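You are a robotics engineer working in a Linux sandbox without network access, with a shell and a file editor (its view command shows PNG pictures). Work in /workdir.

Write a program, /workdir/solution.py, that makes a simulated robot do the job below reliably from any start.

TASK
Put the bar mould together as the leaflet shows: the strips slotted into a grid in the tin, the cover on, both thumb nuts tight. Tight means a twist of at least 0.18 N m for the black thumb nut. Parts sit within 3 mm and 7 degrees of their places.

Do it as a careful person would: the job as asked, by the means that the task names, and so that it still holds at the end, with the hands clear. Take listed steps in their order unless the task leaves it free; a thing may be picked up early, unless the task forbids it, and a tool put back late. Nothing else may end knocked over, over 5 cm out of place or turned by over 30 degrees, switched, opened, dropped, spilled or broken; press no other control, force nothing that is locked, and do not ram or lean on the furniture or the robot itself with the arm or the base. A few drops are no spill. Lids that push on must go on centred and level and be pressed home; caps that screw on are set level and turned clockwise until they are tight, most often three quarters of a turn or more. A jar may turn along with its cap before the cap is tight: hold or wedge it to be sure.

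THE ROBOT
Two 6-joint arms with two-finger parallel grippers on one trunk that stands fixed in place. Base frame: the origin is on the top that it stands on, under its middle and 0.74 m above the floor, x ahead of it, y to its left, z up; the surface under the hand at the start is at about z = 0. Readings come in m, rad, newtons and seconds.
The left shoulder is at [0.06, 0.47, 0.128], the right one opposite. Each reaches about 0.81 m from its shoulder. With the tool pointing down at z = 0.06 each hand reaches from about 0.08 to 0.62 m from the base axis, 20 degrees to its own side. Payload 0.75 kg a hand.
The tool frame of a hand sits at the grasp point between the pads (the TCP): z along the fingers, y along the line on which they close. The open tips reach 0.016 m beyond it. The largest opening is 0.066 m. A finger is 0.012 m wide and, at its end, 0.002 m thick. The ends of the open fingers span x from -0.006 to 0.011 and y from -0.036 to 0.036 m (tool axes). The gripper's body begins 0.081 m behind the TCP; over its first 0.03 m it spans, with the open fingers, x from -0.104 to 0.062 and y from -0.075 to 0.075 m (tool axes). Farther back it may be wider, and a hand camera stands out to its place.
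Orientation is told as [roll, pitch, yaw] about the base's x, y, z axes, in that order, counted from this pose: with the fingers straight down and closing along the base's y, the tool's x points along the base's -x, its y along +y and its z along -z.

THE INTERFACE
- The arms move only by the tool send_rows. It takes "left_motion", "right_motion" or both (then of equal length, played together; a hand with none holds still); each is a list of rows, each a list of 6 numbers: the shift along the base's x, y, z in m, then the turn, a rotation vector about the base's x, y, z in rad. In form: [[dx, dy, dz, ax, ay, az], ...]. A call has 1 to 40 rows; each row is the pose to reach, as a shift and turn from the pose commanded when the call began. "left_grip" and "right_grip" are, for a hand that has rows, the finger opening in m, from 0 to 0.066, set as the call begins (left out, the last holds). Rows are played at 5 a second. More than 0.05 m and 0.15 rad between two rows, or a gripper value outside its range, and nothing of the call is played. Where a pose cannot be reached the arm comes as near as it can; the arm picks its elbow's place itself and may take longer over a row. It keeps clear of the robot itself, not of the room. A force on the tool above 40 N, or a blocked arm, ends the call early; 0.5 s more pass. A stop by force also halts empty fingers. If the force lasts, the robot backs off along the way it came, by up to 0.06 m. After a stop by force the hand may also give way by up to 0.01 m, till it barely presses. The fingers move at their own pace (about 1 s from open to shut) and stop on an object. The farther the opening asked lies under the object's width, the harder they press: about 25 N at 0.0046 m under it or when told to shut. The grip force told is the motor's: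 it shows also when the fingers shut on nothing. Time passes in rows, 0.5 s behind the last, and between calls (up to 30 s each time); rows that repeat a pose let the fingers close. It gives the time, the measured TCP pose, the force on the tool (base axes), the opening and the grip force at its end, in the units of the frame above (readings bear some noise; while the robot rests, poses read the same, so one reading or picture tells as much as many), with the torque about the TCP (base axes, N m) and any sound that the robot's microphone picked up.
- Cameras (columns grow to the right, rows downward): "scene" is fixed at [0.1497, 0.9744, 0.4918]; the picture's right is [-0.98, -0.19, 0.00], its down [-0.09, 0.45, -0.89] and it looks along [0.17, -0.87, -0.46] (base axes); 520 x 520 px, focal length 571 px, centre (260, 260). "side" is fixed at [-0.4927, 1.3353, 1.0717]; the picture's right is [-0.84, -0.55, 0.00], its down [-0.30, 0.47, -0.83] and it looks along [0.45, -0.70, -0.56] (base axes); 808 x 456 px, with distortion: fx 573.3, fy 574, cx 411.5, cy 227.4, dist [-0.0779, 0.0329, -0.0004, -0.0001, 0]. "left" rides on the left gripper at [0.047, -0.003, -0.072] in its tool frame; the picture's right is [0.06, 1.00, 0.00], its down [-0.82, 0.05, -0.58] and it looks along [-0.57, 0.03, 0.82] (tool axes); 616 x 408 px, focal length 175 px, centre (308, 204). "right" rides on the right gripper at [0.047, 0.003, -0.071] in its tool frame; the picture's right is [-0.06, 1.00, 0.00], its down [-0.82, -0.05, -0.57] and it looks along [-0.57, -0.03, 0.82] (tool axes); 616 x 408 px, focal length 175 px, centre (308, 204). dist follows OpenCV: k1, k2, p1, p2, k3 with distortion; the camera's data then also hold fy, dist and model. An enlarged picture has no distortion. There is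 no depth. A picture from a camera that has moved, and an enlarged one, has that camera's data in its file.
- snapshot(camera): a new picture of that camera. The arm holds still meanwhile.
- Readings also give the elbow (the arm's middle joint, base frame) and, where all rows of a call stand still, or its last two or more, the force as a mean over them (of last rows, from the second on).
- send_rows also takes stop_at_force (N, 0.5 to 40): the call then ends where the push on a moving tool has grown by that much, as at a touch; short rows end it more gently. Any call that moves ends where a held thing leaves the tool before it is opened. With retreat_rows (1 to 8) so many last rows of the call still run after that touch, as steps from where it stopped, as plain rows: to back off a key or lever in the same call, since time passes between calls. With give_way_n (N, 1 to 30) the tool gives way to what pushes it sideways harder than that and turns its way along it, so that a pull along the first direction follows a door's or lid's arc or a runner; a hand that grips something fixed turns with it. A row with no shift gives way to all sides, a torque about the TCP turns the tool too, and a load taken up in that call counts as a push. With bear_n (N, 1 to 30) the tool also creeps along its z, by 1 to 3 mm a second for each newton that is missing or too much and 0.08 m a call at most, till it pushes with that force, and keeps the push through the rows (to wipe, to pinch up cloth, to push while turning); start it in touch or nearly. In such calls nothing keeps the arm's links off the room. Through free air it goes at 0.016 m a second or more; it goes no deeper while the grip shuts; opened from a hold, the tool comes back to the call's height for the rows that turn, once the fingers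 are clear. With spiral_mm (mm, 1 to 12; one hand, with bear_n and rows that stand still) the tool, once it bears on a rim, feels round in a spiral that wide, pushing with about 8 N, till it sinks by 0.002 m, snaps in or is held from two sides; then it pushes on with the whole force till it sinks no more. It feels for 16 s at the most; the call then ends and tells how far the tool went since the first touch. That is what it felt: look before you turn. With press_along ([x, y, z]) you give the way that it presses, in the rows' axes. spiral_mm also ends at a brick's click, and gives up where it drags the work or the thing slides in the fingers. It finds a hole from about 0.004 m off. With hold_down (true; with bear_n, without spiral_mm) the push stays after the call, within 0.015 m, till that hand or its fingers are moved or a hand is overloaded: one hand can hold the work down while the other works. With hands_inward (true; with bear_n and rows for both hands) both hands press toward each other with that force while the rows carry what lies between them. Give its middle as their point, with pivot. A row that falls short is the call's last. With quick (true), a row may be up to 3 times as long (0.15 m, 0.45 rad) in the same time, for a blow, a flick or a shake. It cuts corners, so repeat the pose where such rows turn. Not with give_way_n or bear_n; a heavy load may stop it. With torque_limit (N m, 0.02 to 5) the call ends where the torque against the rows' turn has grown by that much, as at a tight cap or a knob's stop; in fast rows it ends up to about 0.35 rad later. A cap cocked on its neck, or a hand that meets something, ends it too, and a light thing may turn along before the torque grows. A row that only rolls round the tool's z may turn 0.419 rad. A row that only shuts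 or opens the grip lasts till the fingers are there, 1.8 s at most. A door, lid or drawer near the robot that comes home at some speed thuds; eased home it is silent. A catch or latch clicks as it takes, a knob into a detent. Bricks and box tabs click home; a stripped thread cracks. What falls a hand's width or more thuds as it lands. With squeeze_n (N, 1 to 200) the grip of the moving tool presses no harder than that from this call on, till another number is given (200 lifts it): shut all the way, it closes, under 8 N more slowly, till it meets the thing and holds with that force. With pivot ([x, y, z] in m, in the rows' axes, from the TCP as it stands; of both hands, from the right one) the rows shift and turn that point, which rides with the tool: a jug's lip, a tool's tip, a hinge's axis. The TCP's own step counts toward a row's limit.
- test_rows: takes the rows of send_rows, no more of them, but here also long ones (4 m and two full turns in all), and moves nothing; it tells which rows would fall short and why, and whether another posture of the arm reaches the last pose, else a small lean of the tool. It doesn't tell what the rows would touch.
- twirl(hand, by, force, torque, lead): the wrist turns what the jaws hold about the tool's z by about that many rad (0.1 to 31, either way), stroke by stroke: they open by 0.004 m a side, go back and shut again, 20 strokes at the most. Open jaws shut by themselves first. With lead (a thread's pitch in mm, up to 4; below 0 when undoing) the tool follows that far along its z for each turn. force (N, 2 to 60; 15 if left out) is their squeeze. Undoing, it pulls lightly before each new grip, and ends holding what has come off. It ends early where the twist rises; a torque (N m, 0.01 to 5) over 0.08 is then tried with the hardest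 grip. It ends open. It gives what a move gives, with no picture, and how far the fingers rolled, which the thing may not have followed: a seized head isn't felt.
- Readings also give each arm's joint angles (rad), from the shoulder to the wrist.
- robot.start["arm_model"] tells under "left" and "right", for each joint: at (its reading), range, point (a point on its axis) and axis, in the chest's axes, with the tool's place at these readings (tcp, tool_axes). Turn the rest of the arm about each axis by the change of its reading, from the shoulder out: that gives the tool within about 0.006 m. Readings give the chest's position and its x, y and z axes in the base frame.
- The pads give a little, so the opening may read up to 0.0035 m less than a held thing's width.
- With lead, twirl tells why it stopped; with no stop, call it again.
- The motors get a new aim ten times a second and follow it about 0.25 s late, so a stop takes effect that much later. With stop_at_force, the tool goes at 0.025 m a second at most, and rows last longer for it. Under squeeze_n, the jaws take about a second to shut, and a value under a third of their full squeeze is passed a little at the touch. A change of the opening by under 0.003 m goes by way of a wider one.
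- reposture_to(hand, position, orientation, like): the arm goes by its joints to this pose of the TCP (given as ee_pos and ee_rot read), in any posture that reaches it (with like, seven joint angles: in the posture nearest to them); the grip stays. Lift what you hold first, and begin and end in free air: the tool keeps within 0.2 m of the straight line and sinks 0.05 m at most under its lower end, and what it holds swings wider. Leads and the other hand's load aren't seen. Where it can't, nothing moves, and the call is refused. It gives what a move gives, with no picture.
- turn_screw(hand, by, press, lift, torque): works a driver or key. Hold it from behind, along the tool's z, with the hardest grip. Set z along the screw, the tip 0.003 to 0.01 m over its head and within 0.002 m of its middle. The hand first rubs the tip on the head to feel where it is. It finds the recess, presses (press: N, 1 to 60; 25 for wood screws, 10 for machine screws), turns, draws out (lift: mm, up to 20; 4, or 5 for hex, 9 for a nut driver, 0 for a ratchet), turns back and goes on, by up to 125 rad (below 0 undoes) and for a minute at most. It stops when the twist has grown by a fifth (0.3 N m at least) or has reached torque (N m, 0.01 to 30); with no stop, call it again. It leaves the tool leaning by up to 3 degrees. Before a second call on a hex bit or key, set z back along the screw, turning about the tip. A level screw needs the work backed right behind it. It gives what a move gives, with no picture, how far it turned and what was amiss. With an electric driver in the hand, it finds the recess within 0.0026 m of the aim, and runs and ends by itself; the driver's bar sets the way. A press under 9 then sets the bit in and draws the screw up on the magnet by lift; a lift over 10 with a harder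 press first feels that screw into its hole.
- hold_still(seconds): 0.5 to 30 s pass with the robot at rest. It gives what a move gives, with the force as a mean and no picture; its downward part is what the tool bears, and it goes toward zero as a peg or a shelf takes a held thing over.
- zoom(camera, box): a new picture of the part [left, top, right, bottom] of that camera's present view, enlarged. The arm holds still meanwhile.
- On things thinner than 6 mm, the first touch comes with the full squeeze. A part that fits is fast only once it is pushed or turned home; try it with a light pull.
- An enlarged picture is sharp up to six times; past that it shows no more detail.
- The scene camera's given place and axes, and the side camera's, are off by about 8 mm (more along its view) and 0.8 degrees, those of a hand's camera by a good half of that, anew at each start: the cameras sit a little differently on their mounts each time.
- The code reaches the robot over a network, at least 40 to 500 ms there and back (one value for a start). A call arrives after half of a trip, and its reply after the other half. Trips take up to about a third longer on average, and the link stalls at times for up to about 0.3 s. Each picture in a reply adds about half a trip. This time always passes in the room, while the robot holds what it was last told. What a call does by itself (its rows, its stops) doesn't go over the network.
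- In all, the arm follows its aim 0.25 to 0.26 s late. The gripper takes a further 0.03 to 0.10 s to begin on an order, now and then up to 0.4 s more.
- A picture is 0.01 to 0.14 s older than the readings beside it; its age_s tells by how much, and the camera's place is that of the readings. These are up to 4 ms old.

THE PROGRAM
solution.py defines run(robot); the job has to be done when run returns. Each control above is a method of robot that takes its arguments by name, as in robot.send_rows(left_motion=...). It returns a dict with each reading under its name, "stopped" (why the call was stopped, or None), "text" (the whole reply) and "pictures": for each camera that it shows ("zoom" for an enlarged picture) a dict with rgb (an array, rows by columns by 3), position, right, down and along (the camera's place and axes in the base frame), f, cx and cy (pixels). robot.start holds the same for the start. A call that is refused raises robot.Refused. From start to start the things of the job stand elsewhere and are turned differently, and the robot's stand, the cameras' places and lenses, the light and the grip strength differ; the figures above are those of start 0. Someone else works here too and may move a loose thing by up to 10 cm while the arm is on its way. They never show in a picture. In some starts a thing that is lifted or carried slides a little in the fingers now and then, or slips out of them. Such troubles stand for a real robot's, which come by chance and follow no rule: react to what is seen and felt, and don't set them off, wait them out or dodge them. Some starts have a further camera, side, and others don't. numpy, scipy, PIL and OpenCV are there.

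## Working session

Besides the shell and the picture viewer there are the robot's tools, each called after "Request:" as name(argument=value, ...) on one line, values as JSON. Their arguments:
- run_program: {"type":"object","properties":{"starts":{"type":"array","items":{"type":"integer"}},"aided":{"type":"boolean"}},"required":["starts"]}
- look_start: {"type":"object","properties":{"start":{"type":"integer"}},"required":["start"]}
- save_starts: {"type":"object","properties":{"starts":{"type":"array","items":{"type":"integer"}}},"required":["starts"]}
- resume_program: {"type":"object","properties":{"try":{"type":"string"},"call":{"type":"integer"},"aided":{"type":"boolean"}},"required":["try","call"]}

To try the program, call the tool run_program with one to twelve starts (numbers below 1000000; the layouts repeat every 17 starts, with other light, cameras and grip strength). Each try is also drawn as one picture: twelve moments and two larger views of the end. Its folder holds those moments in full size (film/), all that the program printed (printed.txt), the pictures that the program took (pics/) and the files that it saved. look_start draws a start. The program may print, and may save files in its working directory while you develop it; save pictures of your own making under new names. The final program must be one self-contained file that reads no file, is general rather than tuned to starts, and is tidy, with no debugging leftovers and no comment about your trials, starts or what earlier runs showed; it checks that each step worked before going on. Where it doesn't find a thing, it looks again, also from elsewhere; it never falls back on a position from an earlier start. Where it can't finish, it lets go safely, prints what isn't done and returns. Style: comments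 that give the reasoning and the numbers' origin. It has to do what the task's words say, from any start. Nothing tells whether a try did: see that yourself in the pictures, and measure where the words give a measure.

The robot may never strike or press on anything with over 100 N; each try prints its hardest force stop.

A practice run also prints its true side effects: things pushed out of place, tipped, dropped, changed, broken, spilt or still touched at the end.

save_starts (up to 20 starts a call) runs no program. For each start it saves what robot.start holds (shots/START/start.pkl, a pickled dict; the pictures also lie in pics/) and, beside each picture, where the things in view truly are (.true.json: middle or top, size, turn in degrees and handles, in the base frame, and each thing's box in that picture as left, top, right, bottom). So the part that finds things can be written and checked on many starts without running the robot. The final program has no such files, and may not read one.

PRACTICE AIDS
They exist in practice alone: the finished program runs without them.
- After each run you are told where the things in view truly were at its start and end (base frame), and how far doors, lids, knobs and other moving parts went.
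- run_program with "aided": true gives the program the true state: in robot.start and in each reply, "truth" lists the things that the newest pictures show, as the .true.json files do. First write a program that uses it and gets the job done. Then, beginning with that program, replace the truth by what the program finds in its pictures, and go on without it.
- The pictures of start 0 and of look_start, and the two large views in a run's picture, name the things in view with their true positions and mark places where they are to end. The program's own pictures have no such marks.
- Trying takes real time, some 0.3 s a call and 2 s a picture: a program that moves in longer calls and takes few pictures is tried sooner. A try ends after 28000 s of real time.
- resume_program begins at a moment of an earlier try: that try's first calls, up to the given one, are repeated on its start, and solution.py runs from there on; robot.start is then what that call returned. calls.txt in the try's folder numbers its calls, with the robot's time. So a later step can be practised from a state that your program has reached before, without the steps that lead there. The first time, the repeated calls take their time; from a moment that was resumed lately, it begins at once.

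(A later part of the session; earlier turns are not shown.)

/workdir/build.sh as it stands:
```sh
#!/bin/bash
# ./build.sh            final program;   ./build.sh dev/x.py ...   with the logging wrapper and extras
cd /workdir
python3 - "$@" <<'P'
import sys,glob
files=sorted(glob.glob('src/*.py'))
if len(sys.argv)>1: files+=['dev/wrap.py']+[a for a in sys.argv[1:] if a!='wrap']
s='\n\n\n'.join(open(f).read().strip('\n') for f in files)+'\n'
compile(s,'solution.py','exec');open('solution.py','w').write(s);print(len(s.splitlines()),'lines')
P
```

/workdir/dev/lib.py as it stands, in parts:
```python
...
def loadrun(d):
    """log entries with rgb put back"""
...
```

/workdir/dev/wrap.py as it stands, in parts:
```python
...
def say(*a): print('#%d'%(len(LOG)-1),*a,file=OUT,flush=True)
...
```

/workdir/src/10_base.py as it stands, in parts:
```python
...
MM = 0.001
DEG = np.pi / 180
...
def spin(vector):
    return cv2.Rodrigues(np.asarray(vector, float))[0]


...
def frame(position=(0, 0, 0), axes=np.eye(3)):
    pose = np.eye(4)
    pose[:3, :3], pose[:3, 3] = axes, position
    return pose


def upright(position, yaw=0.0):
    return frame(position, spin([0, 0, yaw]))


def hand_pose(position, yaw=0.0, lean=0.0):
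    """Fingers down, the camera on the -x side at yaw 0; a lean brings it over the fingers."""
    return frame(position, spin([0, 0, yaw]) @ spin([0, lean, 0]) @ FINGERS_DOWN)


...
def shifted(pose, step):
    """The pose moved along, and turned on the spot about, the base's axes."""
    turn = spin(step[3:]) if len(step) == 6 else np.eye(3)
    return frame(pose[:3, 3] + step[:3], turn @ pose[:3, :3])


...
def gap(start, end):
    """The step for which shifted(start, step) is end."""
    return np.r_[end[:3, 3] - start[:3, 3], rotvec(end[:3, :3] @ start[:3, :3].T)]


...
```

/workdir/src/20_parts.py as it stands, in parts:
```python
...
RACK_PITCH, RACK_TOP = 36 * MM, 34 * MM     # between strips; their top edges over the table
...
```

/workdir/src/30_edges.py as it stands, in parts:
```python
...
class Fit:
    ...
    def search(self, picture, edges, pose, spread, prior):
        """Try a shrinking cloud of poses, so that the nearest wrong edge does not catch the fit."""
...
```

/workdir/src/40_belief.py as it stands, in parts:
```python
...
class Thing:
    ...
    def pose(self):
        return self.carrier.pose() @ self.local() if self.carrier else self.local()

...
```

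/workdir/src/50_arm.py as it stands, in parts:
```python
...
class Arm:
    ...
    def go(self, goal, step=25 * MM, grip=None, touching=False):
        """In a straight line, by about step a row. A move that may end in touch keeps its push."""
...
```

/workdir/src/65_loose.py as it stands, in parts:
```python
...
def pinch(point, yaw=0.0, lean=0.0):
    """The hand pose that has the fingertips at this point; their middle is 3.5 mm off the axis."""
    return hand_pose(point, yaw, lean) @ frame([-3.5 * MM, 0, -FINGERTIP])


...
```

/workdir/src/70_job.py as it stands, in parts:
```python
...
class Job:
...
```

Request:
run_program(starts=[119,129,126,122], aided=true)

```text
start 119: the program ran to its end; ended at 321 s after 236 calls; force stops 0; side effects: bm short2 is still touched; picture: runs/020_start119/film.png
truly, at the start (base frame, m): long slotted strip middle [0.241, 0.45, 0.019], turned -90.0 degrees; long slotted strip middle [0.277, 0.45, 0.019], turned -90.0 degrees; long slotted strip middle [0.313, 0.45, 0.019], turned -90.0 degrees; short slotted strip middle [0.349, 0.45, 0.019], turned -90.0 degrees; short slotted strip middle [0.385, 0.45, 0.019], turned -90.0 degrees; short slotted strip middle [0.421, 0.45, 0.019], turned -90.0 degrees; short slotted strip middle [0.457, 0.45, 0.019], turned -90.0 degrees; short slotted strip middle [0.493, 0.45, 0.019], turned -90.0 degrees; bar mould cover middle [0.232, -0.113, 0.016], turned 164.0 degrees; black thumb nut middle [0.21, 0.03, 0.008], turned 109.0 degrees; black thumb nut middle [0.487, 0.105, 0.008], turned 39.0 degrees; silver stripper bar middle [0.452, -0.545, 0.016], turned -90.0 degrees; thin guide pillar middle [0.437, -0.32, 0.054], turned -90.0 degrees; dark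 punch middle [0.367, -0.32, 0.032], turned -90.0 degrees; blue punch plate middle [0.512, -0.545, 0.017], turned -90.0 degrees; round die middle [0.247, -0.47, 0.014], turned -90.0 degrees
truly, at the end (base frame, m): long slotted strip middle [0.336, 0.186, 0.025], turned -90.0 degrees; long slotted strip middle [0.368, 0.186, 0.025], turned -90.0 degrees; long slotted strip middle [0.4, 0.185, 0.025], turned -90.0 degrees; short slotted strip middle [0.369, 0.122, 0.025], turned 0.0 degrees; short slotted strip middle [0.369, 0.154, 0.025], turned 0.0 degrees; short slotted strip middle [0.304, 0.416, 0.238], turned -1.0 degrees; short slotted strip middle [0.457, 0.45, 0.019], turned -90.0 degrees; short slotted strip middle [0.493, 0.45, 0.019], turned -90.0 degrees; bar mould cover middle [0.232, -0.113, 0.016], turned 164.0 degrees; black thumb nut middle [0.21, 0.03, 0.008], turned 109.0 degrees; black thumb nut middle [0.487, 0.105, 0.008], turned 39.0 degrees; round die middle [0.247, -0.415, 0.014], turned -90.0 degrees; dark punch middle [0.367, -0.32, 0.032], turned -90.0 degrees; round die middle [0.247, -0.47, 0.014], turned -90.0 degrees; brass stop pin middle [0.302, -0.32, 0.019], turned -90.0 degrees; thin guide pillar middle [0.437, -0.32, 0.054], turned -90.0 degrees
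strip 1 is in place
strip 2 is in place
strip 3 is in place
strip 4 is in place
strip 5 is in place
strip 6 does not go in
Stopped: strip 6 does not go in. Not done: strip 6, strip 7, strip 8, the cover, thumb nut 1, thumb nut 2
calls 237 real 239

start 129: the program ran to its end; ended at 48 s after 34 calls; force stops 0; side effects: none; picture: runs/020_start129/film.png
truly, at the start (base frame, m): long slotted strip middle [0.191, 0.5, 0.019], turned -90.0 degrees; long slotted strip middle [0.227, 0.5, 0.019], turned -90.0 degrees; long slotted strip middle [0.263, 0.5, 0.019], turned -90.0 degrees; short slotted strip middle [0.299, 0.5, 0.019], turned -90.0 degrees; short slotted strip middle [0.335, 0.5, 0.019], turned -90.0 degrees; short slotted strip middle [0.371, 0.5, 0.019], turned -90.0 degrees; short slotted strip middle [0.407, 0.5, 0.019], turned -90.0 degrees; short slotted strip middle [0.443, 0.5, 0.019], turned -90.0 degrees; bar mould cover middle [0.279, -0.049, 0.016], turned -164.0 degrees; black thumb nut middle [0.191, 0.214, 0.008], turned -52.0 degrees; black thumb nut middle [0.435, 0.169, 0.008], turned -164.0 degrees; silver stripper bar middle [0.402, -0.495, 0.016], turned -90.0 degrees; blue punch plate middle [0.462, -0.495, 0.017], turned -90.0 degrees; leaflet middle [0.596, -0.495, 0.133], turned -90.0 degrees; thin guide pillar middle [0.387, -0.27, 0.054], turned -90.0 degrees; dark punch middle [0.317, -0.27, 0.032], turned -90.0 degrees
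truly, at the end (base frame, m): long slotted strip middle [0.191, 0.5, 0.019], turned -90.0 degrees; long slotted strip middle [0.227, 0.5, 0.019], turned -90.0 degrees; long slotted strip middle [0.263, 0.5, 0.019], turned -90.0 degrees; short slotted strip middle [0.299, 0.5, 0.019], turned -90.0 degrees; short slotted strip middle [0.335, 0.5, 0.019], turned -90.0 degrees; short slotted strip middle [0.371, 0.5, 0.019], turned -90.0 degrees; short slotted strip middle [0.407, 0.5, 0.019], turned -90.0 degrees; short slotted strip middle [0.443, 0.5, 0.019], turned -90.0 degrees; bar mould cover middle [0.279, -0.049, 0.016], turned -164.0 degrees; black thumb nut middle [0.191, 0.214, 0.008], turned -52.0 degrees; black thumb nut middle [0.435, 0.169, 0.008], turned -164.0 degrees; brass stop pin middle [0.252, -0.21, 0.019], turned -90.0 degrees; dark punch middle [0.317, -0.21, 0.032], turned -90.0 degrees; brass stop pin middle [0.252, -0.27, 0.019], turned -90.0 degrees; dark punch middle [0.317, -0.27, 0.032], turned -90.0 degrees; thick guide pillar middle [0.387, -0.21, 0.054], turned -90.0 degrees
                            ~~~~~^^^^^^^^
  File "solution.py", line 1302, in put_in
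    self.seat(part)
    ~~~~~~~~~^^^^^^
  File "solution.py", line 1245, in seat
    self.relay(part)
    ~~~~~~~~~~^^^^^^
  File "solution.py", line 1377, in g
    r=f(s,*a,**k)
  File "solution.py", line 1228, in relay
    plan = self.plan(arm, part, self.bare_places(part))
                                ~~~~~~~~~~~~~~~~^^^^^^
  File "solution.py", line 1377, in g
    r=f(s,*a,**k)
  File "solution.py", line 1154, in bare_places
    pose = upright([x, y, part.shape.origin], heading(start) + turn * DEG)
                          ^^^^^^^^^^^^^^^^^
AttributeError: 'NoneType' object has no attribute 'origin'

calls 35 real 35

start 126: the program ran to its end; ended at 338 s after 242 calls; force stops 0; side effects: bm short3 is still touched; picture: runs/020_start126/film.png
truly, at the start (base frame, m): long slotted strip middle [0.241, 0.4, 0.019], turned -90.0 degrees; long slotted strip middle [0.277, 0.4, 0.019], turned -90.0 degrees; long slotted strip middle [0.313, 0.4, 0.019], turned -90.0 degrees; short slotted strip middle [0.349, 0.4, 0.019], turned -90.0 degrees; short slotted strip middle [0.385, 0.4, 0.019], turned -90.0 degrees; short slotted strip middle [0.421, 0.4, 0.019], turned -90.0 degrees; short slotted strip middle [0.457, 0.4, 0.019], turned -90.0 degrees; short slotted strip middle [0.493, 0.4, 0.019], turned -90.0 degrees; bar mould cover middle [0.442, -0.158, 0.016], turned 12.0 degrees; black thumb nut middle [0.036, 0.265, 0.008], turned 164.0 degrees; black thumb nut middle [0.233, 0.185, 0.008], turned 3.0 degrees; thin guide pillar middle [0.437, -0.37, 0.054], turned -90.0 degrees; dark punch middle [0.367, -0.37, 0.032], turned -90.0 degrees; thick guide pillar middle [0.437, -0.31, 0.054], turned -90.0 degrees; brass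 stop pin middle [0.302, -0.37, 0.019], turned -90.0 degrees; dark punch middle [0.367, -0.31, 0.032], turned -90.0 degrees
truly, at the end (base frame, m): long slotted strip middle [0.336, 0.135, 0.025], turned -90.0 degrees; long slotted strip middle [0.368, 0.135, 0.025], turned -90.0 degrees; long slotted strip middle [0.4, 0.135, 0.025], turned -90.0 degrees; short slotted strip middle [0.369, 0.071, 0.025], turned 0.0 degrees; short slotted strip middle [0.368, 0.103, 0.025], turned 1.0 degrees; short slotted strip middle [0.368, 0.135, 0.025], turned 0.0 degrees; short slotted strip middle [0.309, 0.43, 0.237], turned 1.0 degrees; short slotted strip middle [0.493, 0.4, 0.019], turned -90.0 degrees; bar mould cover middle [0.442, -0.158, 0.016], turned 12.0 degrees; black thumb nut middle [0.036, 0.265, 0.008], turned 164.0 degrees; black thumb nut middle [0.233, 0.185, 0.008], turned 3.0 degrees; dark punch middle [0.367, -0.37, 0.032], turned -90.0 degrees; brass stop pin middle [0.302, -0.37, 0.019], turned -90.0 degrees; dark punch middle [0.367, -0.31, 0.032], turned -90.0 degrees; round die middle [0.247, -0.465, 0.014], turned -90.0 degrees; thin guide pillar middle [0.437, -0.37, 0.054], turned -90.0 degrees
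strip 1 is in place
strip 2 is in place
strip 3 is in place
strip 4 is in place
strip 5 is in place
strip 6 is in place
strip 7 does not go in
Stopped: strip 7 does not go in. Not done: strip 7, strip 8, the cover, thumb nut 1, thumb nut 2
calls 243 real 239

start 122: the program ran to its end; ended at 187 s after 110 calls; force stops 0; side effects: none; picture: runs/020_start122/film.png
truly, at the start (base frame, m): long slotted strip middle [0.241, 0.4, 0.019], turned -90.0 degrees; long slotted strip middle [0.277, 0.4, 0.019], turned -90.0 degrees; long slotted strip middle [0.313, 0.4, 0.019], turned -90.0 degrees; short slotted strip middle [0.349, 0.4, 0.019], turned -90.0 degrees; short slotted strip middle [0.385, 0.4, 0.019], turned -90.0 degrees; short slotted strip middle [0.421, 0.4, 0.019], turned -90.0 degrees; short slotted strip middle [0.457, 0.4, 0.019], turned -90.0 degrees; short slotted strip middle [0.493, 0.4, 0.019], turned -90.0 degrees; bar mould cover middle [0.243, -0.135, 0.016], turned -14.0 degrees; black thumb nut middle [0.194, 0.134, 0.008], turned 177.0 degrees; black thumb nut middle [0.457, -0.128, 0.008], turned 77.0 degrees; thin guide pillar middle [0.437, -0.37, 0.054], turned -90.0 degrees; dark punch middle [0.367, -0.37, 0.032], turned -90.0 degrees; thick guide pillar middle [0.437, -0.31, 0.054], turned -90.0 degrees; brass stop pin middle [0.302, -0.37, 0.019], turned -90.0 degrees; dark punch middle [0.367, -0.31, 0.032], turned -90.0 degrees
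truly, at the end (base frame, m): long slotted strip middle [0.336, 0.135, 0.025], turned -90.0 degrees; long slotted strip middle [0.367, 0.135, 0.025], turned -90.0 degrees; long slotted strip middle [0.4, 0.135, 0.025], turned -90.0 degrees; short slotted strip middle [0.349, 0.4, 0.019], turned -90.0 degrees; short slotted strip middle [0.385, 0.4, 0.019], turned -90.0 degrees; short slotted strip middle [0.421, 0.4, 0.019], turned -90.0 degrees; short slotted strip middle [0.457, 0.4, 0.019], turned -90.0 degrees; short slotted strip middle [0.493, 0.4, 0.019], turned -90.0 degrees; bar mould cover middle [0.243, -0.135, 0.016], turned -14.0 degrees; black thumb nut middle [0.194, 0.134, 0.008], turned 177.0 degrees; black thumb nut middle [0.457, -0.128, 0.008], turned 77.0 degrees; dark punch middle [0.367, -0.37, 0.032], turned -90.0 degrees; brass stop pin middle [0.302, -0.37, 0.019], turned -90.0 degrees; round die middle [0.247, -0.465, 0.014], turned -90.0 degrees; dark punch middle [0.367, -0.31, 0.032], turned -90.0 degrees; thin guide pillar middle [0.437, -0.37, 0.054], turned -90.0 degrees
strip 1 is in place
strip 2 is in place
strip 3 does not sit in its place
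Stopped: strip 3 does not sit in its place. Not done: strip 3, strip 4, strip 5, strip 6, strip 7, strip 8, the cover, thumb nut 1, thumb nut 2
calls 111 real 119
```

```bash
cd /workdir; cut -c1-200 runs/020_start119/trace.txt | head -75; echo ...; cut -c1-200 runs/020_start119/trace.txt | tail -52
```

```text
#0 >>> find the tin clock 0.0
#0 match -> None
#1 go r [ 300. -423.  250.] off [-1.38 -1.88  0.77 -0.25  1.73 -0.38] F [7.4, 1.0, 2.5] w 0.0659
#2 go l [303.25 199.74 220.  ] off [-1.   -1.51 -0.64  1.74  1.59  3.52] F [-5.9, 6.6, -3.9] w 0.0659
#3 match -> (array([356., 188.,  41.]), 90)
#4 go l [327.04 215.6  220.  ] off [  0.5   -0.28  -0.58  -1.16  -1.16 -10.29] F [-6.5, 5.3, -4.4] w 0.0659
#5 match -> (array([358., 188.,  41.]), 90)
#5 see l the tin OK 205/205   tw [-1.2  0.4 -1.  34.7  5.5 -4.7] st [ -0.3 -12.    0.    0.1   0.   -8.3] TRUE-B [-3.  -2.7 -0. ] yaw 0.5 tilt 0/0.0
#6 go l [370.02 187.69 131.01] off [ 0.09 -0.7  -0.38  0.86  7.77 -0.31] F [-7.1, 6.8, -1.0] w 0.0659
#7 see l the tin OK 183/185   tw [ 0.4 -2.1  0.  12.5 -2.1  3. ] st [  0.1 -16.2  -0.   -0.2  -0.   23.7] TRUE-B [-7.2 -3.1  0. ] yaw -1.4 tilt 0/0.0
#8 go l [370.02 187.69 141.01] off [ 2.81 -1.63 -0.26  3.99 -1.87 -0.52] F [8.3, -5.6, 1.5] w 0.0659
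#9 see l the tin OK 178/178   tw [-0.3  0.5  0.   7.8  5.  -2.2] st [  1.2 -14.2  -0.   -0.5   0.2  11.1] TRUE-B [-5.2 -4.2  0. ] yaw -0.6 tilt 0/0.0
#10 go l [370.02 187.69 161.01] off [-0.57  1.11 -0.54  1.06  0.29  6.84] F [-8.6, 8.5, -3.3] w 0.0659
#11 see l the tin OK 196/196   tw [ 0.2  0.1  0.6 -2.7 -0.7 -1.4] st [  1.1 -13.7  -0.   -0.5   0.    7.3] TRUE-B [-4.7 -4.1  0. ] yaw -0.4 tilt 0/0.0
#11 >>> find the rack clock 22.4
#11 match -> None
#12 go l [303.25 199.74 220.  ] off [ 1.27 -0.94  0.99  4.56  1.12  0.2 ] F [7.0, -7.8, 3.2] w 0.0659
#13 see l the tin OK 210/215   tw [ 0.3  0.4 -0.4 -1.1  0.  -0.6] st [  1.  -13.5  -0.1  -1.1  -0.1   4.7] TRUE-B [-4.5 -4.   0.1] yaw -0.3 tilt 0/0.1
#13 match -> None
#14 go l [297.51 434.82 220.  ] off [-2.19 -0.97 -0.29 -5.5  -7.56  0.43] F [6.7, -2.2, 2.7] w 0.0659
#15 see l the tin OK 53/53   tw [-2.3  0.8  0.9 -4.6  2.3 -2.3] st [  0.8 -17.1  -0.1  -1.8  -0.5  10.3] 
#15 match -> (array([372., 454.,  34.]), 90)
#16 go l [332.05 456.05 220.  ] off [-2.4   0.16 -2.27  1.59  2.58 -5.57] F [-6.6, 0.8, -3.4] w 0.0659
#17 see l the tin OK 53/53   tw [-0.4 -0.4  0.1  2.6  1.5  2.3] st [  1.  -17.8  -0.1  -1.9  -0.3  10.9] 
#17 match -> (array([374., 454.,  34.]), 90)
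#17 see l the rack OK 368/378 cr 36/46  tw [-0.1  1.  -2.   5.1  4.1  9.5] st [ 0.6  0.2 -0.3  0.6  0.8  8.7] 
#17 CHECKPOINT strip_1
#17 >>> plan strip 1 clock 31.5
#18 can -> True
#19 can -> True
#19 plan -> ((array([ 7.1, -0. ,  2.3]), 0), np.float64(0.35), (array([ 0., 32., -1.]), 0))
#19 >>> pick strip 1 clock 31.5
#20 go l [247.73 460.61 121.06] off [  1.56   0.85   3.09 -13.52   0.16  -0.78] F [4.6, -2.1, 1.7] w 0.0198
#21 see l strip 1 OK 56/56 cr 12/12  tw [-0.8  0.6 -0.   0.9 -3.7  0.9] st [-0.7  0.4  0.   0.  -1.3  0.7] TRUE-B [-6.3 -2.9  0.2] yaw -0.6 tilt 0/0.1
#22 go l [247.21 459.97  64.08] off [-0.97 -0.57 -2.85 -1.81  2.54 -4.85] F [1.1, -1.0, 4.6] w 0.0198
#23 see l strip 1 OK 41/43 cr 6/8  tw [-0.  -0.3  0.5 -1.6  0.2  0. ] st [-0.6  0.4  0.   0.  -1.7  0.7] TRUE-B [-6.2 -2.9  0.2] yaw -0.6 tilt 0/0.1
#24 go l [247.16 459.95  36.11] off [-1.11  0.56 -1.52  4.02  6.1  -2.6 ] F [0.5, -0.6, 4.5] w 0.0198
#25 see l strip 1 OK 31/31 cr 7/7  tw [-0.3 -0.1 -0.2  1.7 -4.1 -0.3] st [-0.8  0.3  0.   0.  -2.6  0.3] TRUE-B [-6.2 -2.7  0.2] yaw -0.5 tilt 0/0.1
#26 grip l 0 w 0.0017 33.1
#27 go l [247.16 460.84  62.47] off [-0.46  1.35 -0.19  4.92 -4.28  1.61] F [1.3, -0.1, -6.4] w 0.0017
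#28 go l [246.7  462.19 125.  ] off [-0.89 -0.97  0.29 -1.96  2.   -0.24] F [0.6, 0.0, -4.8] w 0.0017
#29 see l strip 1 OK 20/26 cr 6/7 HELD tw [-0.   0.4 -0.  -0.   3.4 -5.6] st [-0.   0.3 -0.  -0.   3.2 -5.1] TRUE-B [-5.5 -3.1  1.3] yaw -0.1 tilt 0/0.3
#29 see l the tin NO 0/0   tw [0. 0. 0. 0. 0. 0.] st [  1.2 -18.4   0.2  -2.4  -0.5   9.9] 
#29 >>> lower strip 1 clock 46.7
#30 go l [344.55 197.07 125.  ] off [-1.54 -0.85 -0.32 -3.38  5.61  1.16] F [-7.2, 7.7, -2.5] w 0.0017
#31 go l [344.55 197.07  98.88] off [-0.25 -1.22  0.78  0.14  4.93 -2.42] F [1.0, -2.0, 4.4] w 0.0017
#32 see l strip 1 NO 7/27 cr 6/7 HELD tw [-0.1  0.5  0.  -0.  -4.5 -0.1] st [-0.   0.3 -0.  -0.   3.2 -5.1] TRUE-B [-8.9 -3.7  0. ] yaw -0.4 tilt 0/0.1
#32 see l the tin OK 82/83   tw [ 0.3 -0.  -0.1 -1.9  0.7 -0.6] st [  0.3 -17.6   0.2  -2.6  -0.5   6.9] TRUE-B [-8.7 -3.3 -0.2] yaw -0.4 tilt 0/0.2
#33 go l [343.84 196.32  93.86] off [ 0.01  0.56 -1.71  2.16 -0.52  1.62] F [2.1, -3.2, 3.8] w 0.0017
#34 go l [344.08 197.57  85.11] off [-0.09 -0.29 -1.7   7.32 -2.72  2.68] F [1.4, -2.1, 3.1] w 0.0017
#35 go l [343.84 196.32  76.86] off [ 0.37  0.87 -2.45  0.4   7.06  0.6 ] F [1.7, -1.2, 4.1] w 0.0017
#36 go l [344.08 197.57  85.11] off [-1.86 -0.04 -3.5   4.22  7.89 -6.66] F [-0.3, 0.3, -5.8] w 0.0017
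#37 go l [343.84 196.32  73.86] off [-0.78  0.16  0.08  0.06  2.32 -5.74] F [1.9, -2.6, 3.9] w 0.0017
#38 go l [344.08 197.57  85.11] off [-1.03  0.32 -2.61  3.06  0.54  0.52] F [0.6, -0.5, -6.0] w 0.0017
#39 go l [343.84 196.32  73.86] off [ 0.28 -0.66 -0.69 -3.91 -0.54  1.43] F [1.3, -1.4, 3.1] w 0.0017
#40 see l strip 1 OK 12/27 cr 5/7 HELD tw [-0.1  0.3  0.1  0.  -5.2  2.1] st [-0.2  0.6  0.1 -0.  -2.  -3.2] TRUE-B [-7.6 -3.4 -0.6] yaw 0.4 tilt 0/0.2
#40 see l the tin OK 61/61   tw [ 0.  -0.2  0.3 -0.8  0.1 -0.4] st [  0.1 -17.4   0.2  -2.7  -0.6   6.1] TRUE-B [-8.5 -3.1 -0.2] yaw -0.3 tilt 0/0.2
#41 go l [343.92 196.23  62.69] off [ 0.11 -0.66 -1.21  1.05  0.92 -1.  ] F [1.0, -1.3, 3.4] w 0.0017
#42 go l [343.92 196.23  50.69] off [-0.29 -0.23 -0.6   0.57  0.93 -2.5 ] F [0.3, -2.4, 3.4] w 0.0017
#43 go l [343.92 196.23  38.69] off [-0.16  0.12  1.77 -1.05 -0.84 -3.46] F [-0.3, -1.8, 9.7] w 0.0017
#43 >>> let_go strip 1 the tin clock 66.0
#44 grip l 0.012 w 0.0123 0.0
#45 go l [343.88 196.37  67.89] off [ 0.14  0.68 -1.73  4.76 -2.86  5.73] F [2.7, -2.1, -5.8] w 0.0123
#46 go l [344.01 197.05 116.16] off [-0.61  0.27 -1.44  2.94  5.46 -3.12] F [-0.2, 0.1, -5.3] w 0.0123
#47 see l the tin OK 99/106   tw [-0.3 -0.  -0.4 -1.5 -1.1  1.2] st [  0.3 -17.7   0.2  -2.9  -0.6   7.9] TRUE-B [-8.7 -3.3 -0.2] yaw -0.5 tilt 0/0.2
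#47 see l strip 1 OK 49/53 cr 9/11  tw [ 0.3 -0.3 -0.1  0.  -5.   0.6] st [ 0.3 -0.3 -0.1 -0.  -4.7  0.5] TRUE-B [-9.  -3.4  0. ] yaw -0.5 tilt 0/0.3
#47 CHECKPOINT strip_2
#47 >>> plan strip 2 clock 70.0
#48 can -> True
#49 can -> True
#49 plan -> ((array([ 7.1, -0. ,  2.3]), 0), np.float64(0.35), (array([ 0.,  0., -1.]), 0))
#49 >>> pick strip 2 clock 70.0
#50 go l [343.61 197.78 125.  ] off [-0.47 -0.15  1.1  -3.08  4.31 -5.87] F [-0.3, 0.2, -6.5] w 0.0204
#51 go l [283.59 460.34 121.05] off [ 1.25 -1.56  4.77 -9.83 -3.56  0.12] F [7.1, -2.3, 2.2] w 0.0204
#52 see l strip 2 OK 55/56 cr 11/12  tw [-0.7  0.5  0.3  0.5 -4.1  0.8] st [-0.6  0.4  0.1  0.  -1.5  0.6] TRUE-B [-6.1 -2.7  0.1] yaw -0.5 tilt 0/0.1
...
#198 go l [370.63 161.74  77.09] off [ 0.24  0.42 -0.13  3.21  1.57  0.79] F [0.9, -2.0, 3.9] w 0.0009
#199 see l strip 5 OK 19/33 cr 1/1 HELD tw [ 1.2  0.2  0.1 -0.  -4.6 -0.8] st [ 1.8  0.6 -0.2  0.   1.2 14.8] TRUE-B [-11.7  -6.9   0.9] yaw -2.3 tilt 0/0.3
#199 see l the tin OK 79/80   tw [ 0.3  0.1 -0.1 -3.   0.1  1.4] st [  5.5 -23.    0.1  -4.2  -1.1  22.4] TRUE-B [-13.   -7.6  -0.1] yaw -1.3 tilt 0/0.2
#200 go l [371.83 162.1   66.  ] off [-0.86  0.62 -0.08 -0.14  7.49  0.95] F [0.1, -0.2, 4.4] w 0.0009
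#201 go l [371.83 162.1   54.  ] off [-0.99  0.2  -0.22 -0.43  5.19 -1.08] F [1.2, -1.9, 3.5] w 0.0009
#202 go l [371.83 162.1   42.  ] off [-1.19  0.35  1.31 -0.71  4.25 -0.63] F [-2.1, 1.3, 7.2] w 0.0009
#202 >>> let_go strip 5 the tin clock 270.1
#203 grip l 0.012 w 0.0122 0.1
#204 go l [370.51 162.27  73.32] off [-0.46  1.18 -2.28  9.93  5.57  1.76] F [0.1, 0.2, -5.5] w 0.0122
#205 go l [370.06 163.45 121.03] off [-0.72  0.81  0.13  2.68  2.86  0.71] F [0.1, -0.8, -6.8] w 0.0122
#206 see l the tin OK 135/137   tw [ 0.3  0.  -0.1 -1.   0.  -0.3] st [  5.7 -23.    0.1  -4.3  -1.1  22.3] TRUE-B [-13.   -7.7  -0.1] yaw -1.3 tilt 0/0.3
#206 see l strip 5 OK 42/42 cr 2/2  tw [ -0.4  -0.8  -0.6   0.   -3.7 -12.3] st [ -0.4  -0.8  -0.6   0.1  -3.5 -11.7] TRUE-B [-13.1  -7.5   0.5] yaw -1.6 tilt 0/0.1
#206 CHECKPOINT strip_6
#206 >>> plan strip 6 clock 274.5
#207 can -> True
#208 can -> True
#208 plan -> ((array([12.5, -0. ,  4.5]), 0), np.float64(0.0), (array([ 0.,  0., -1.]), 90))
#208 >>> pick strip 6 clock 274.5
#209 go l [427.61 471.94 123.24] off [-0.13  0.9   2.29  1.23  1.42  3.81] F [3.9, 0.2, -2.7] w 0.0203
#210 see l strip 6 OK 42/42 cr 2/2  tw [-0.4 -0.  -0.7  0.2 -1.5  1.9] st [-0.4 -0.  -0.2  0.  -0.6  1.7] TRUE-B [-6.9 -9.1  0.6] yaw -1.3 tilt 0/0.1
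#211 go l [427.58 471.58  65.95] off [ 1.84  0.59  0.71 -0.67 -0.24 -1.71] F [1.4, 0.9, 4.0] w 0.0203
#212 see l strip 6 OK 42/42 cr 2/2  tw [ 0.   0.1  0.  -0.1  0.1  1. ] st [-0.4  0.1 -0.2  0.  -0.6  2.5] TRUE-B [-6.8 -9.1  0.5] yaw -1.3 tilt 0/0.1
#213 go l [427.48 471.59  37.97] off [-0.09 -0.19 -2.09 -0.64  6.51 -6.76] F [2.8, 0.9, 3.1] w 0.0203
#214 see l strip 6 OK 37/38 cr 1/1  tw [-0.1  0.  -0.   0.  -0.1 -1.9] st [-0.4  0.1 -0.2  0.  -0.6  0.9] TRUE-B [-6.7 -9.   0.5] yaw -1.3 tilt 0/0.1
#215 grip l 0 w 0.0014 32.3
#216 go l [427.89 471.54  63.78] off [-2.09 -0.67 -4.49  0.75  6.07  7.87] F [-0.7, 0.3, -5.9] w 0.0014
#217 go l [425.8  470.88 125.  ] off [ 0.54  0.55  1.08  1.45 -1.41  0.53] F [1.1, 1.1, -5.2] w 0.0014
#218 see l strip 6 OK 17/32 cr 1/1 HELD tw [ 1.8  0.1  0.2 -0.  -1.9  5. ] st [ 1.8  0.   0.2 -0.  -2.1  4.3] TRUE-B [ -6.5 -10.8   1. ] yaw -1.3 tilt 1/0.6
#218 see l the tin NO 2/3   tw [ 0.1  0.  -0.1  0.  -0.1  0. ] st [  5.7 -23.    0.2  -4.2  -1.   22.2] 
#218 >>> lower strip 6 clock 290.4
#219 go l [370.17 193.57 125.  ] off [-1.84  0.49  1.78 -1.15  0.99 -1.5 ] F [-7.0, 5.9, -1.6] w 0.0014
#220 go l [370.17 193.57 100.21] off [ 1.26 -1.22  0.99  1.94 -1.91  3.07] F [1.7, -0.6, 4.9] w 0.0014
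#221 see l strip 6 NO 11/31 cr 1/1 HELD tw [-0.3  0.9 -0.4 -0.   1.7  2.6] st [ 1.8  0.   0.2 -0.  -2.1  4.3] TRUE-B [-11.3  -7.7   0.9] yaw -1.4 tilt 1/0.4
#221 see l the tin OK 119/126   tw [ 0.1 -0.2 -0.1 -1.5 -0.9 -0.2] st [  5.9 -23.1   0.2  -4.3  -1.1  22.3] TRUE-B [-13.1  -7.9  -0.2] yaw -1.3 tilt 0/0.3
#222 go l [370.29 193.71  95.21] off [-0.49 -0.47 -2.3   0.12  2.    2.39] F [0.5, -1.4, 3.7] w 0.0014
#223 go l [371.17 194.68  87.22] off [ 0.78 -0.02 -2.17  3.38 -0.94 -7.44] F [0.3, -0.2, 4.3] w 0.0014
#224 go l [370.29 193.71  78.21] off [ 0.16  0.89 -2.63  5.75  4.62  1.53] F [0.9, -0.6, 4.0] w 0.0014
#225 go l [371.17 194.68  87.22] off [-1.51  1.18 -2.55  1.22  5.11 -0.08] F [-0.7, -0.2, -5.8] w 0.0014
#226 go l [370.29 193.71  75.21] off [-0.86 -0.1  -0.27 -4.55  3.19 -0.67] F [2.3, 0.2, 3.8] w 0.0014
#227 go l [371.17 194.68  87.22] off [-1.01  0.33 -1.96  6.97  2.8   0.49] F [-0.9, -0.2, -6.0] w 0.0014
#228 go l [370.29 193.71  75.21] off [-0.75 -0.76  0.27  0.65  0.86 -1.13] F [1.0, -0.2, 4.3] w 0.0014
#229 go l [371.17 194.68  87.22] off [ 0.41 -0.54 -1.83  4.7   3.26 -0.38] F [-0.3, 0.0, -6.2] w 0.0014
#230 go l [370.29 193.71  75.21] off [ 0.09 -0.02 -0.84 -1.24  2.72 -1.52] F [0.8, -1.3, 3.2] w 0.0014
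#231 see l strip 6 OK 15/32 cr 1/1 HELD tw [ 1.1  0.6 -0.2 -0.   3.8 10.8] st [ 2.9  0.6 -0.1  0.   1.  14.5] TRUE-B [-10.1  -7.4   0.9] yaw -1.8 tilt 0/0.3
#231 see l the tin OK 75/82   tw [ 0.   0.1 -0.  -0.7 -0.6  0.9] st [  5.9 -23.1   0.2  -4.3  -1.1  22.7] TRUE-B [-13.1  -7.9  -0.2] yaw -1.3 tilt 0/0.3
#232 go l [371.45 194.43  64.53] off [-2.32 -1.75 -1.61  2.54 -0.17 -6.21] F [-1.0, -0.4, 3.7] w 0.0014
#233 go l [371.45 194.43  52.53] off [-2.03 -2.87  3.54 -1.83 -0.07 -2.86] F [-2.6, 0.2, 8.9] w 0.0014
#234 go l [371.45 194.43  40.53] off [ -2.87  -2.07  11.41  -7.93  -7.38 -13.73] F [-10.1, 5.6, 23.2] w 0.0017
#234 TROUBLE strip 6 does not go in
#234 >>> back_off clock 315.5
#235 go l [368.58 192.36 125.  ] off [ 0.03  0.75 -2.13  7.55  2.38  3.03] F [0.4, -0.4, -5.5] w 0.0017
#236 go l [300. 423. 250.] off [-1.31  0.01  3.33 -3.99 -7.81 -2.5 ] F [0.0, -0.1, -4.8] w 0.0017
```

```bash
cd /workdir; cut -c1-200 runs/020_start126/trace.txt | tail -22; echo; cut -c1-200 runs/020_start122/trace.txt | tail -22; echo; grep -v "go l" runs/020_start129/trace.txt | cut -c1-260 | tail -42 | head -28
```

```text
#227 go l [460.64 404.33  66.73] off [-0.07 -0.12 -2.13  0.97  2.64 -2.21] F [2.0, -0.4, -6.0] w 0.0014
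#228 go l [460.57 404.21 125.  ] off [-0.43 -0.43  0.83 -2.58  2.72 -3.41] F [1.3, -0.2, -5.8] w 0.0014
#229 see l strip 7 OK 22/31 cr 1/1 HELD tw [ 2.  -0.   0.1 -0.  -0.1  1.2] st [ 2.  -0.   0.1 -0.  -0.1  1.2] TRUE-B [-2.8  7.  -0.5] yaw 0.9 tilt 1/0.4
#229 see l the tin NO 0/0   tw [0. 0. 0. 0. 0. 0.] st [-33.3  15.5   0.   -2.7  -1.4 -60.6] 
#229 >>> lower strip 7 clock 313.7
#230 go l [357.65 159.98 125.  ] off [ 0.09 -0.54  1.87  0.34 -2.02  4.23] F [-4.0, 4.6, -1.6] w 0.0014
#231 go l [357.65 159.98 102.4 ] off [-0.55  0.57  1.35  1.05 -2.94  3.66] F [0.5, -0.1, 3.7] w 0.0014
#232 see l strip 7 NO 8/32 cr 1/1 HELD tw [ 0.4  0.1 -0.2  0.  -3.6 -1.6] st [ 2.  -0.   0.1 -0.  -0.1  1.2] TRUE-B [0.9 7.3 0.6] yaw 0.3 tilt 0/0.4
#232 see l the tin OK 122/130   tw [-0.2 -0.3  0.4 -0.2 -1.8  0.3] st [-33.5  15.6   0.1  -2.7  -1.6 -60.9] TRUE-B [-0.2  7.2 -0.1] yaw 0.5 tilt 0/0.2
#233 go l [357.55 159.83  97.43] off [-0.91 -0.29 -0.13 -2.04  0.2  -3.1 ] F [-0.2, -0.4, 3.5] w 0.0014
#234 go l [351.09 153.73  89.46] off [-0.52 -0.31 -0.95  0.49  0.4  -1.22] F [1.1, -0.3, 3.3] w 0.0014
#235 go l [357.55 159.83  80.43] off [-1.36 -0.01 -1.21  5.19  7.93 -7.1 ] F [0.6, -1.1, 3.2] w 0.0014
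#236 go l [351.09 153.73  89.46] off [ 0.59  0.72 -3.3   4.83 -2.02  4.07] F [1.1, -0.7, -5.8] w 0.0014
#237 go l [357.55 159.83  77.43] off [ 0.09 -0.55 -0.44 -3.27  0.77 -0.47] F [1.2, -1.1, 3.7] w 0.0014
#238 see l strip 7 NO 11/31 cr 1/1 HELD tw [ 1.1  0.   0.  -0.  -1.4 -0.1] st [ 2.  -0.   0.1 -0.  -0.2  1.1] TRUE-B [1.5 6.8 0.3] yaw 0.5 tilt 0/0.2
#238 see l the tin OK 82/86   tw [ 0.7 -0.2 -0.2 -1.8 -0.2  1.9] st [-33.3  15.6   0.1  -2.8  -1.8 -60.6] TRUE-B [-0.2  7.1 -0.1] yaw 0.5 tilt 0/0.2
#239 go l [357.54 159.97  66.43] off [-1.24 -0.91  2.7  -3.54  0.48 -3.37] F [-2.7, 0.0, 9.9] w 0.0014
#240 go l [357.54 159.97  54.43] off [-2.73 -1.16  4.9  -2.8   0.81 -5.  ] F [-3.1, 0.3, 15.5] w 0.0014
#240 TROUBLE strip 7 does not go in
#240 >>> back_off clock 331.6
#241 go l [354.81 158.81 125.  ] off [ 1.97 -0.01 -2.    1.89 -2.46  5.53] F [1.3, -1.0, -6.0] w 0.0014
#242 go l [300.   423.09 250.  ] off [-0.97 -0.41  3.52 -2.41 -7.97  5.21] F [1.9, -0.4, -3.9] w 0.0014

#94 go l [403.33 152.55  92.85] off [-0.53  0.04 -3.53  3.48  1.82 -0.77] F [8.9, -9.6, 1.1] w 0.0016
#95 go l [402.54 150.77  86.26] off [-1.31 -0.58 -0.27 -0.37 -0.54  2.26] F [5.8, -7.0, 2.4] w 0.0016
#96 go l [403.33 152.55  75.85] off [-0.67 -0.44 -0.78 -0.97  1.18 -6.52] F [1.7, -3.5, 3.8] w 0.0016
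#97 go l [402.54 150.77  86.26] off [-0.52  2.27 -4.41  8.44 11.66  3.28] F [1.4, -1.3, -6.5] w 0.0016
#98 go l [403.33 152.55  72.85] off [-2.31  0.36 -0.76  0.39  2.19  1.87] F [0.5, -0.4, 2.7] w 0.0016
#99 go l [402.54 150.77  86.26] off [-0.28  0.63 -2.64  7.84  4.32  6.18] F [-1.5, 1.5, -4.9] w 0.0016
#100 go l [403.33 152.55  72.85] off [-0.03 -0.12  1.38 -3.46  0.02  3.21] F [-2.5, 2.1, 1.1] w 0.0016
#101 see l strip 3 NO 8/28 cr 4/7 HELD tw [0.1 0.2 0.1 0.  1.  1.9] st [ 0.3  0.1  0.3 -0.  -7.9  1.4] TRUE-B [-4.3 -8.1  0.3] yaw -0.5 tilt 1/0.2
#101 see l the tin OK 62/62   tw [ 0.1  0.1 -0.2  0.   0.3 -1.1] st [ 13.1 -19.2   0.3  -1.1  -0.6   4.9] TRUE-B [-4.2 -7.1 -0.3] yaw -0.3 tilt 0/0.1
#102 go l [403.24 152.59  61.86] off [0.9  0.63 1.07 1.03 0.71 3.7 ] F [-0.6, -1.4, 2.8] w 0.0016
#103 go l [403.24 152.59  49.86] off [ 1.05 -0.12  1.43  1.55  0.99 -0.74] F [1.2, -1.5, 4.1] w 0.0016
#104 go l [403.24 152.59  37.86] off [ 1.55 -0.43  2.33  1.31 -2.53 -2.69] F [1.8, -2.6, 5.5] w 0.0016
#104 >>> let_go strip 3 the tin clock 175.0
#105 grip l 0.012 w 0.0126 0.0
#106 go l [404.35 152.03  68.58] off [-0.89  1.08 -5.32 10.88  9.58 -1.16] F [0.3, 0.0, -5.9] w 0.0126
#107 go l [403.47 153.11 113.25] off [ 0.68 -0.95  0.29  1.4   0.52  2.97] F [1.2, -0.5, -6.0] w 0.0126
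#108 see l the tin OK 102/102   tw [-0.3 -0.3 -0.2 -3.  -3.3 -5.3] st [ 12.5 -18.9   0.3  -1.2  -0.9  -0.5] TRUE-B [-2.9 -7.5 -0.3] yaw 0.0 tilt 0/0.1
#108 see l strip 3 NO 29/54 cr 9/11  tw [-0.  -0.8 -1.   0.2 -6.9  2.6] st [0. 0. 0. 0. 0. 0.] TRUE-B [-2.9 -7.5 -0.3] yaw 0.0 tilt 0/0.1
#108 TROUBLE strip 3 does not sit in its place
#108 >>> back_off clock 179.8
#109 go l [403.51 151.83 125.  ] off [ 0.99 -1.18  3.54 -2.07  1.53 -4.98] F [2.2, -1.7, -5.6] w 0.0126
#110 go l [300. 423. 250.] off [  3.25  -2.04   8.94  11.95 -20.82   4.73] F [7.0, -1.9, 4.0] w 0.0126

#26 TEXT test_rows left hand would fall short: row 3, 4 (row 3: the arm would meet the robot's body; short by 0.069 m and 0.0 rad; no clear posture reaches the last pose from here)
#26 can -> False
#27 TEXT test_rows left hand would fall short: row 4, 5 (row 4: the arm would meet the robot's body; short by 0.054 m and 0.0 rad; no clear posture reaches the last pose from here)
#27 can -> False
#28 TEXT test_rows left hand would fall short: row 3, 4 (row 3: the arm would meet the robot's body; short by 0.071 m and 0.0 rad; no clear posture reaches the last pose from here)
#28 can -> False
#29 TEXT test_rows left hand would fall short: row 4, 5 (row 4: the arm would meet the robot's body; short by 0.057 m and 0.0 rad; no clear posture reaches the last pose from here)
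#29 can -> False
#29 plan -> None
#29 >>> relay strip 1 clock 32.2
#31 see l the tin OK 92/104   tw [-0.2 -0.5 -0.1 -0.5  0.2 -1.6] st [ 9.8  9.8  0.4 -1.7 -0.3  0.5] 
#33 go r [ 204.12 -136.71  220.  ] off [-2.37  1.07 -0.6  -3.06  5.15  1.54] F [-3.5, -8.1, -4.5] w 0.0658
#34 see r the tin OK 41/55   tw [  1.4 -11.1   0.8 -53.5   9.3  21.5] st [11.3  8.4  0.4 -1.7 -0.3  6.5] 
#34 >>> bare_places strip 1 clock 47.7
#34 Traceback (most recent call last):
  File "solution.py", line 1411, in run
    try: (globals().get('experiment') or _run)(robot)
         ~~~~~~~~~~~~~~~~~~~~~~~~~~~~~~~~~~~~~^^^^^^^
  File "solution.py", line 1319, in run
    job.put_in(job.left_to_do[0])
    ~~~~~~~~~~^^^^^^^^^^^^^^^^^^^
  File "solution.py", line 1390, in _seat2
    checkpoint(s,part.name.replace(' ','_'));return _seat(s,part)
                                                    ~~~~~^^^^^^^^
  File "solution.py", line 1302, in put_in
    self.seat(part)
    ~~~~~~~~~^^^^^^
  File "solution.py", line 1245, in seat
```

```bash
cd /workdir; python3 - <<'P'
import cv2,numpy as np
ims=[]
for f in ['119/ov0029','119/ov0032','119/ov0218','119/ov0231','126/ov0229','122/ov0108']:
    im=cv2.imread('runs/020_start%s.jpg'%f);ims.append(cv2.resize(im[0:408,208:408],None,fx=1.55*1,fy=1.55,interpolation=cv2.INTER_CUBIC))
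a=np.hstack(ims)
import sys; sys.path.insert(0,'dev')
from lib import loadrun
ims=[]
R={n:loadrun('runs/020_start%d'%n) for n in(119,126,122)}
for n,c in((119,29),(119,32),(119,218),(119,231),(126,229),(122,108)):
    im=R[n][c][2]['pictures']['zoom']['rgb'][:,:,::-1];ims.append(cv2.resize(im[0:408,208:408],None,fx=1.55,fy=1.55,interpolation=cv2.INTER_CUBIC))
cv2.imwrite('tmp/a.png',np.vstack([a,np.hstack(ims)]))
P
```

```text
(no output)
```

View /workdir/tmp/a.png

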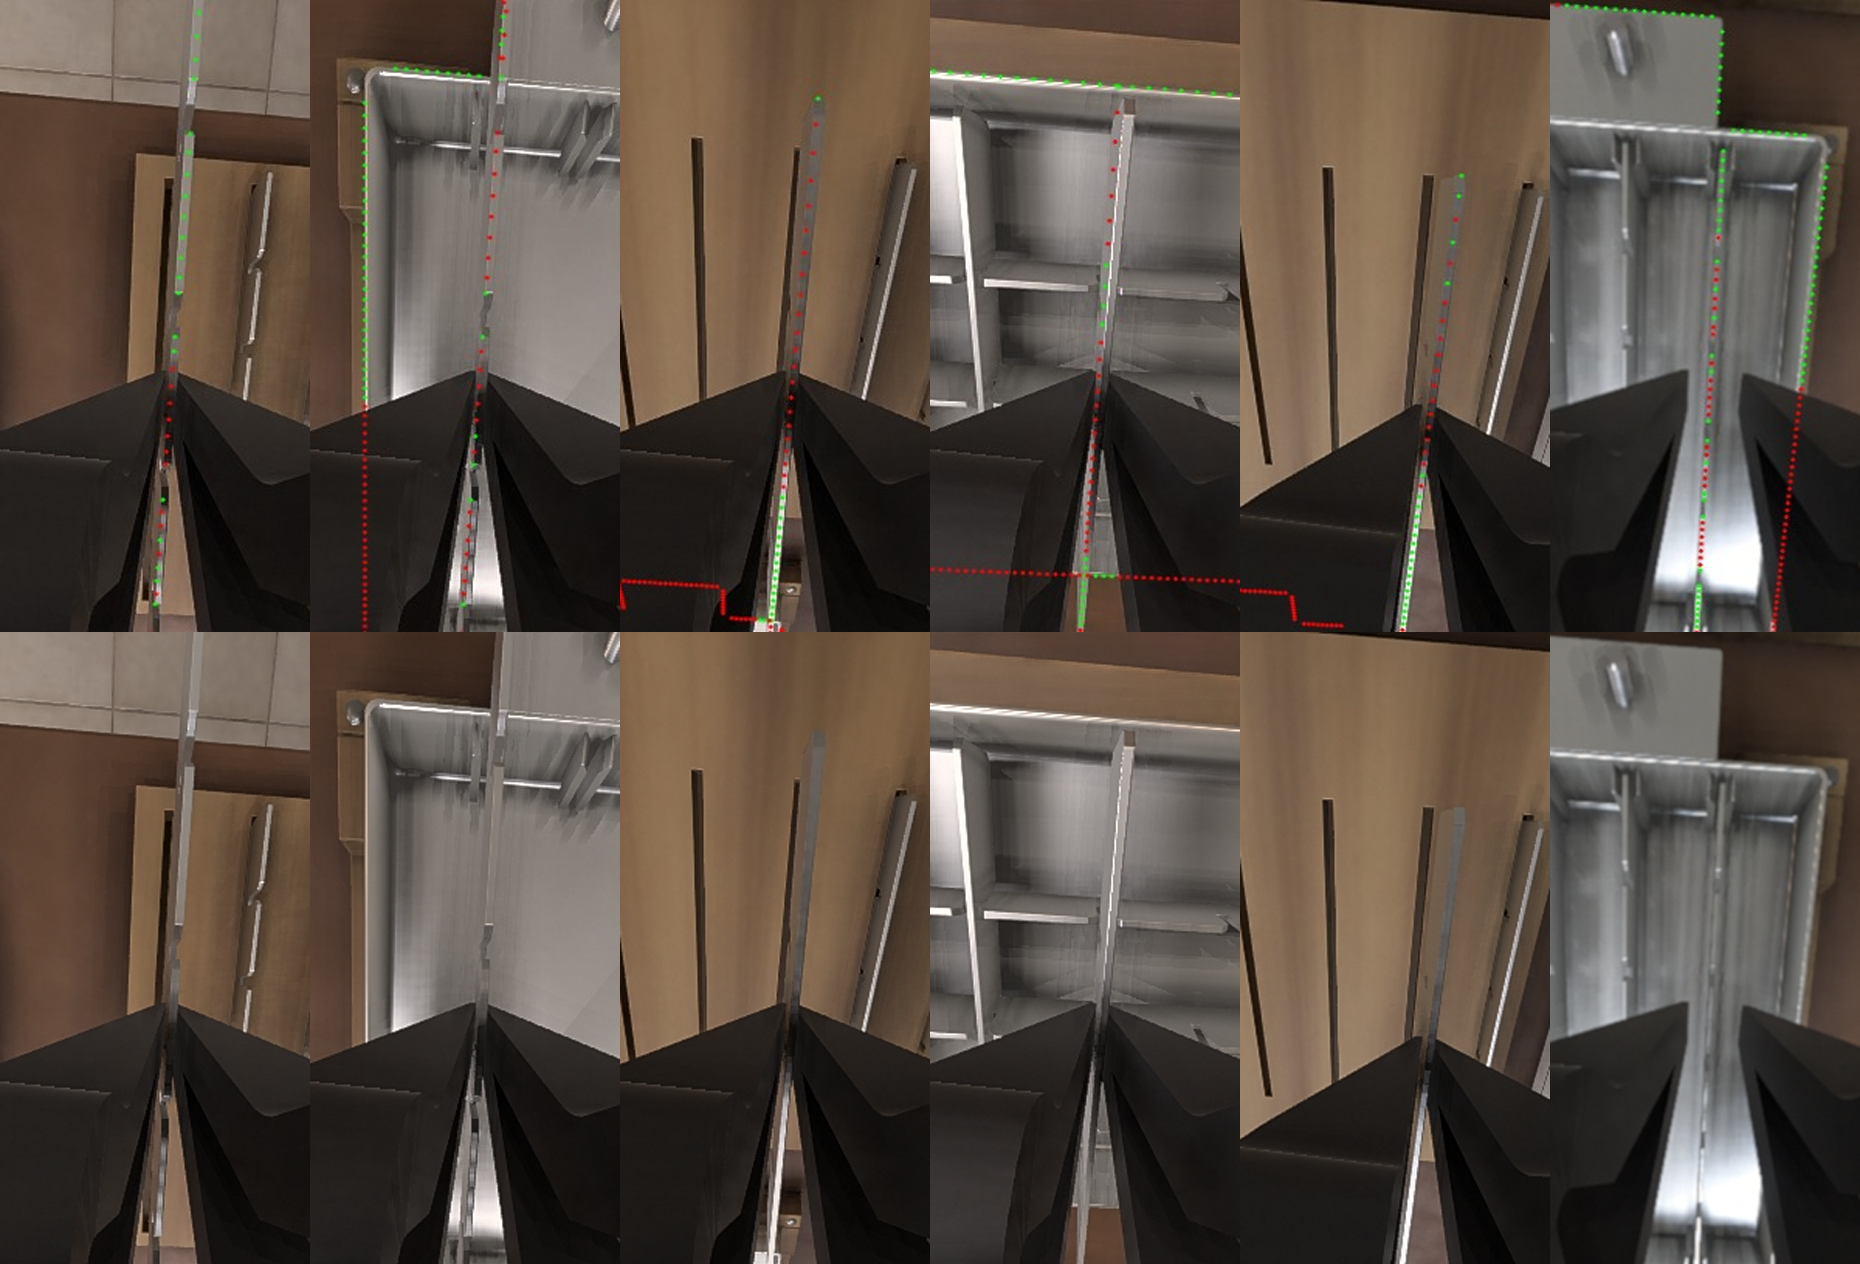

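```bash
cd /workdir; cat > dev/e14.py <<'P'
import re
def experiment(robot):
    job=Job(robot);A=job.arms[0]
    for y in (.5,.45,.4):
      for yaw in (90,-90):
        A.go(hand_pose([.28,y,.15],yaw*DEG))
        for roll in (0,8):
          for off in ((16,48,72,85) if y==.5 else (16,72)):
            o=[]
            for lean in (-20,0,20,35,50):
                g=upright([0,y,RACK_TOP],yaw*DEG)@pinch([-off*MM,0,-12*MM],0,lean*DEG)
                g=frame([0,0,.02],spin([0,roll*DEG,0]))@frame([0,0,-.02])@g
                xs=np.arange(.27,.12,-.005)
                t=robot.r.test_rows(left_motion=[gap(A.pose(),shifted(g,[x,0,0])).tolist() for x in xs])['text']
                m=re.search(r'row (\d+)',t);o.append(round(xs[int(m.group(1))-1]*1000) if m else 0)
            say('y',y,'yaw',yaw,'roll',roll,'off',off,o)
P
./build.sh dev/e14.py
```

```text
1451 lines
```

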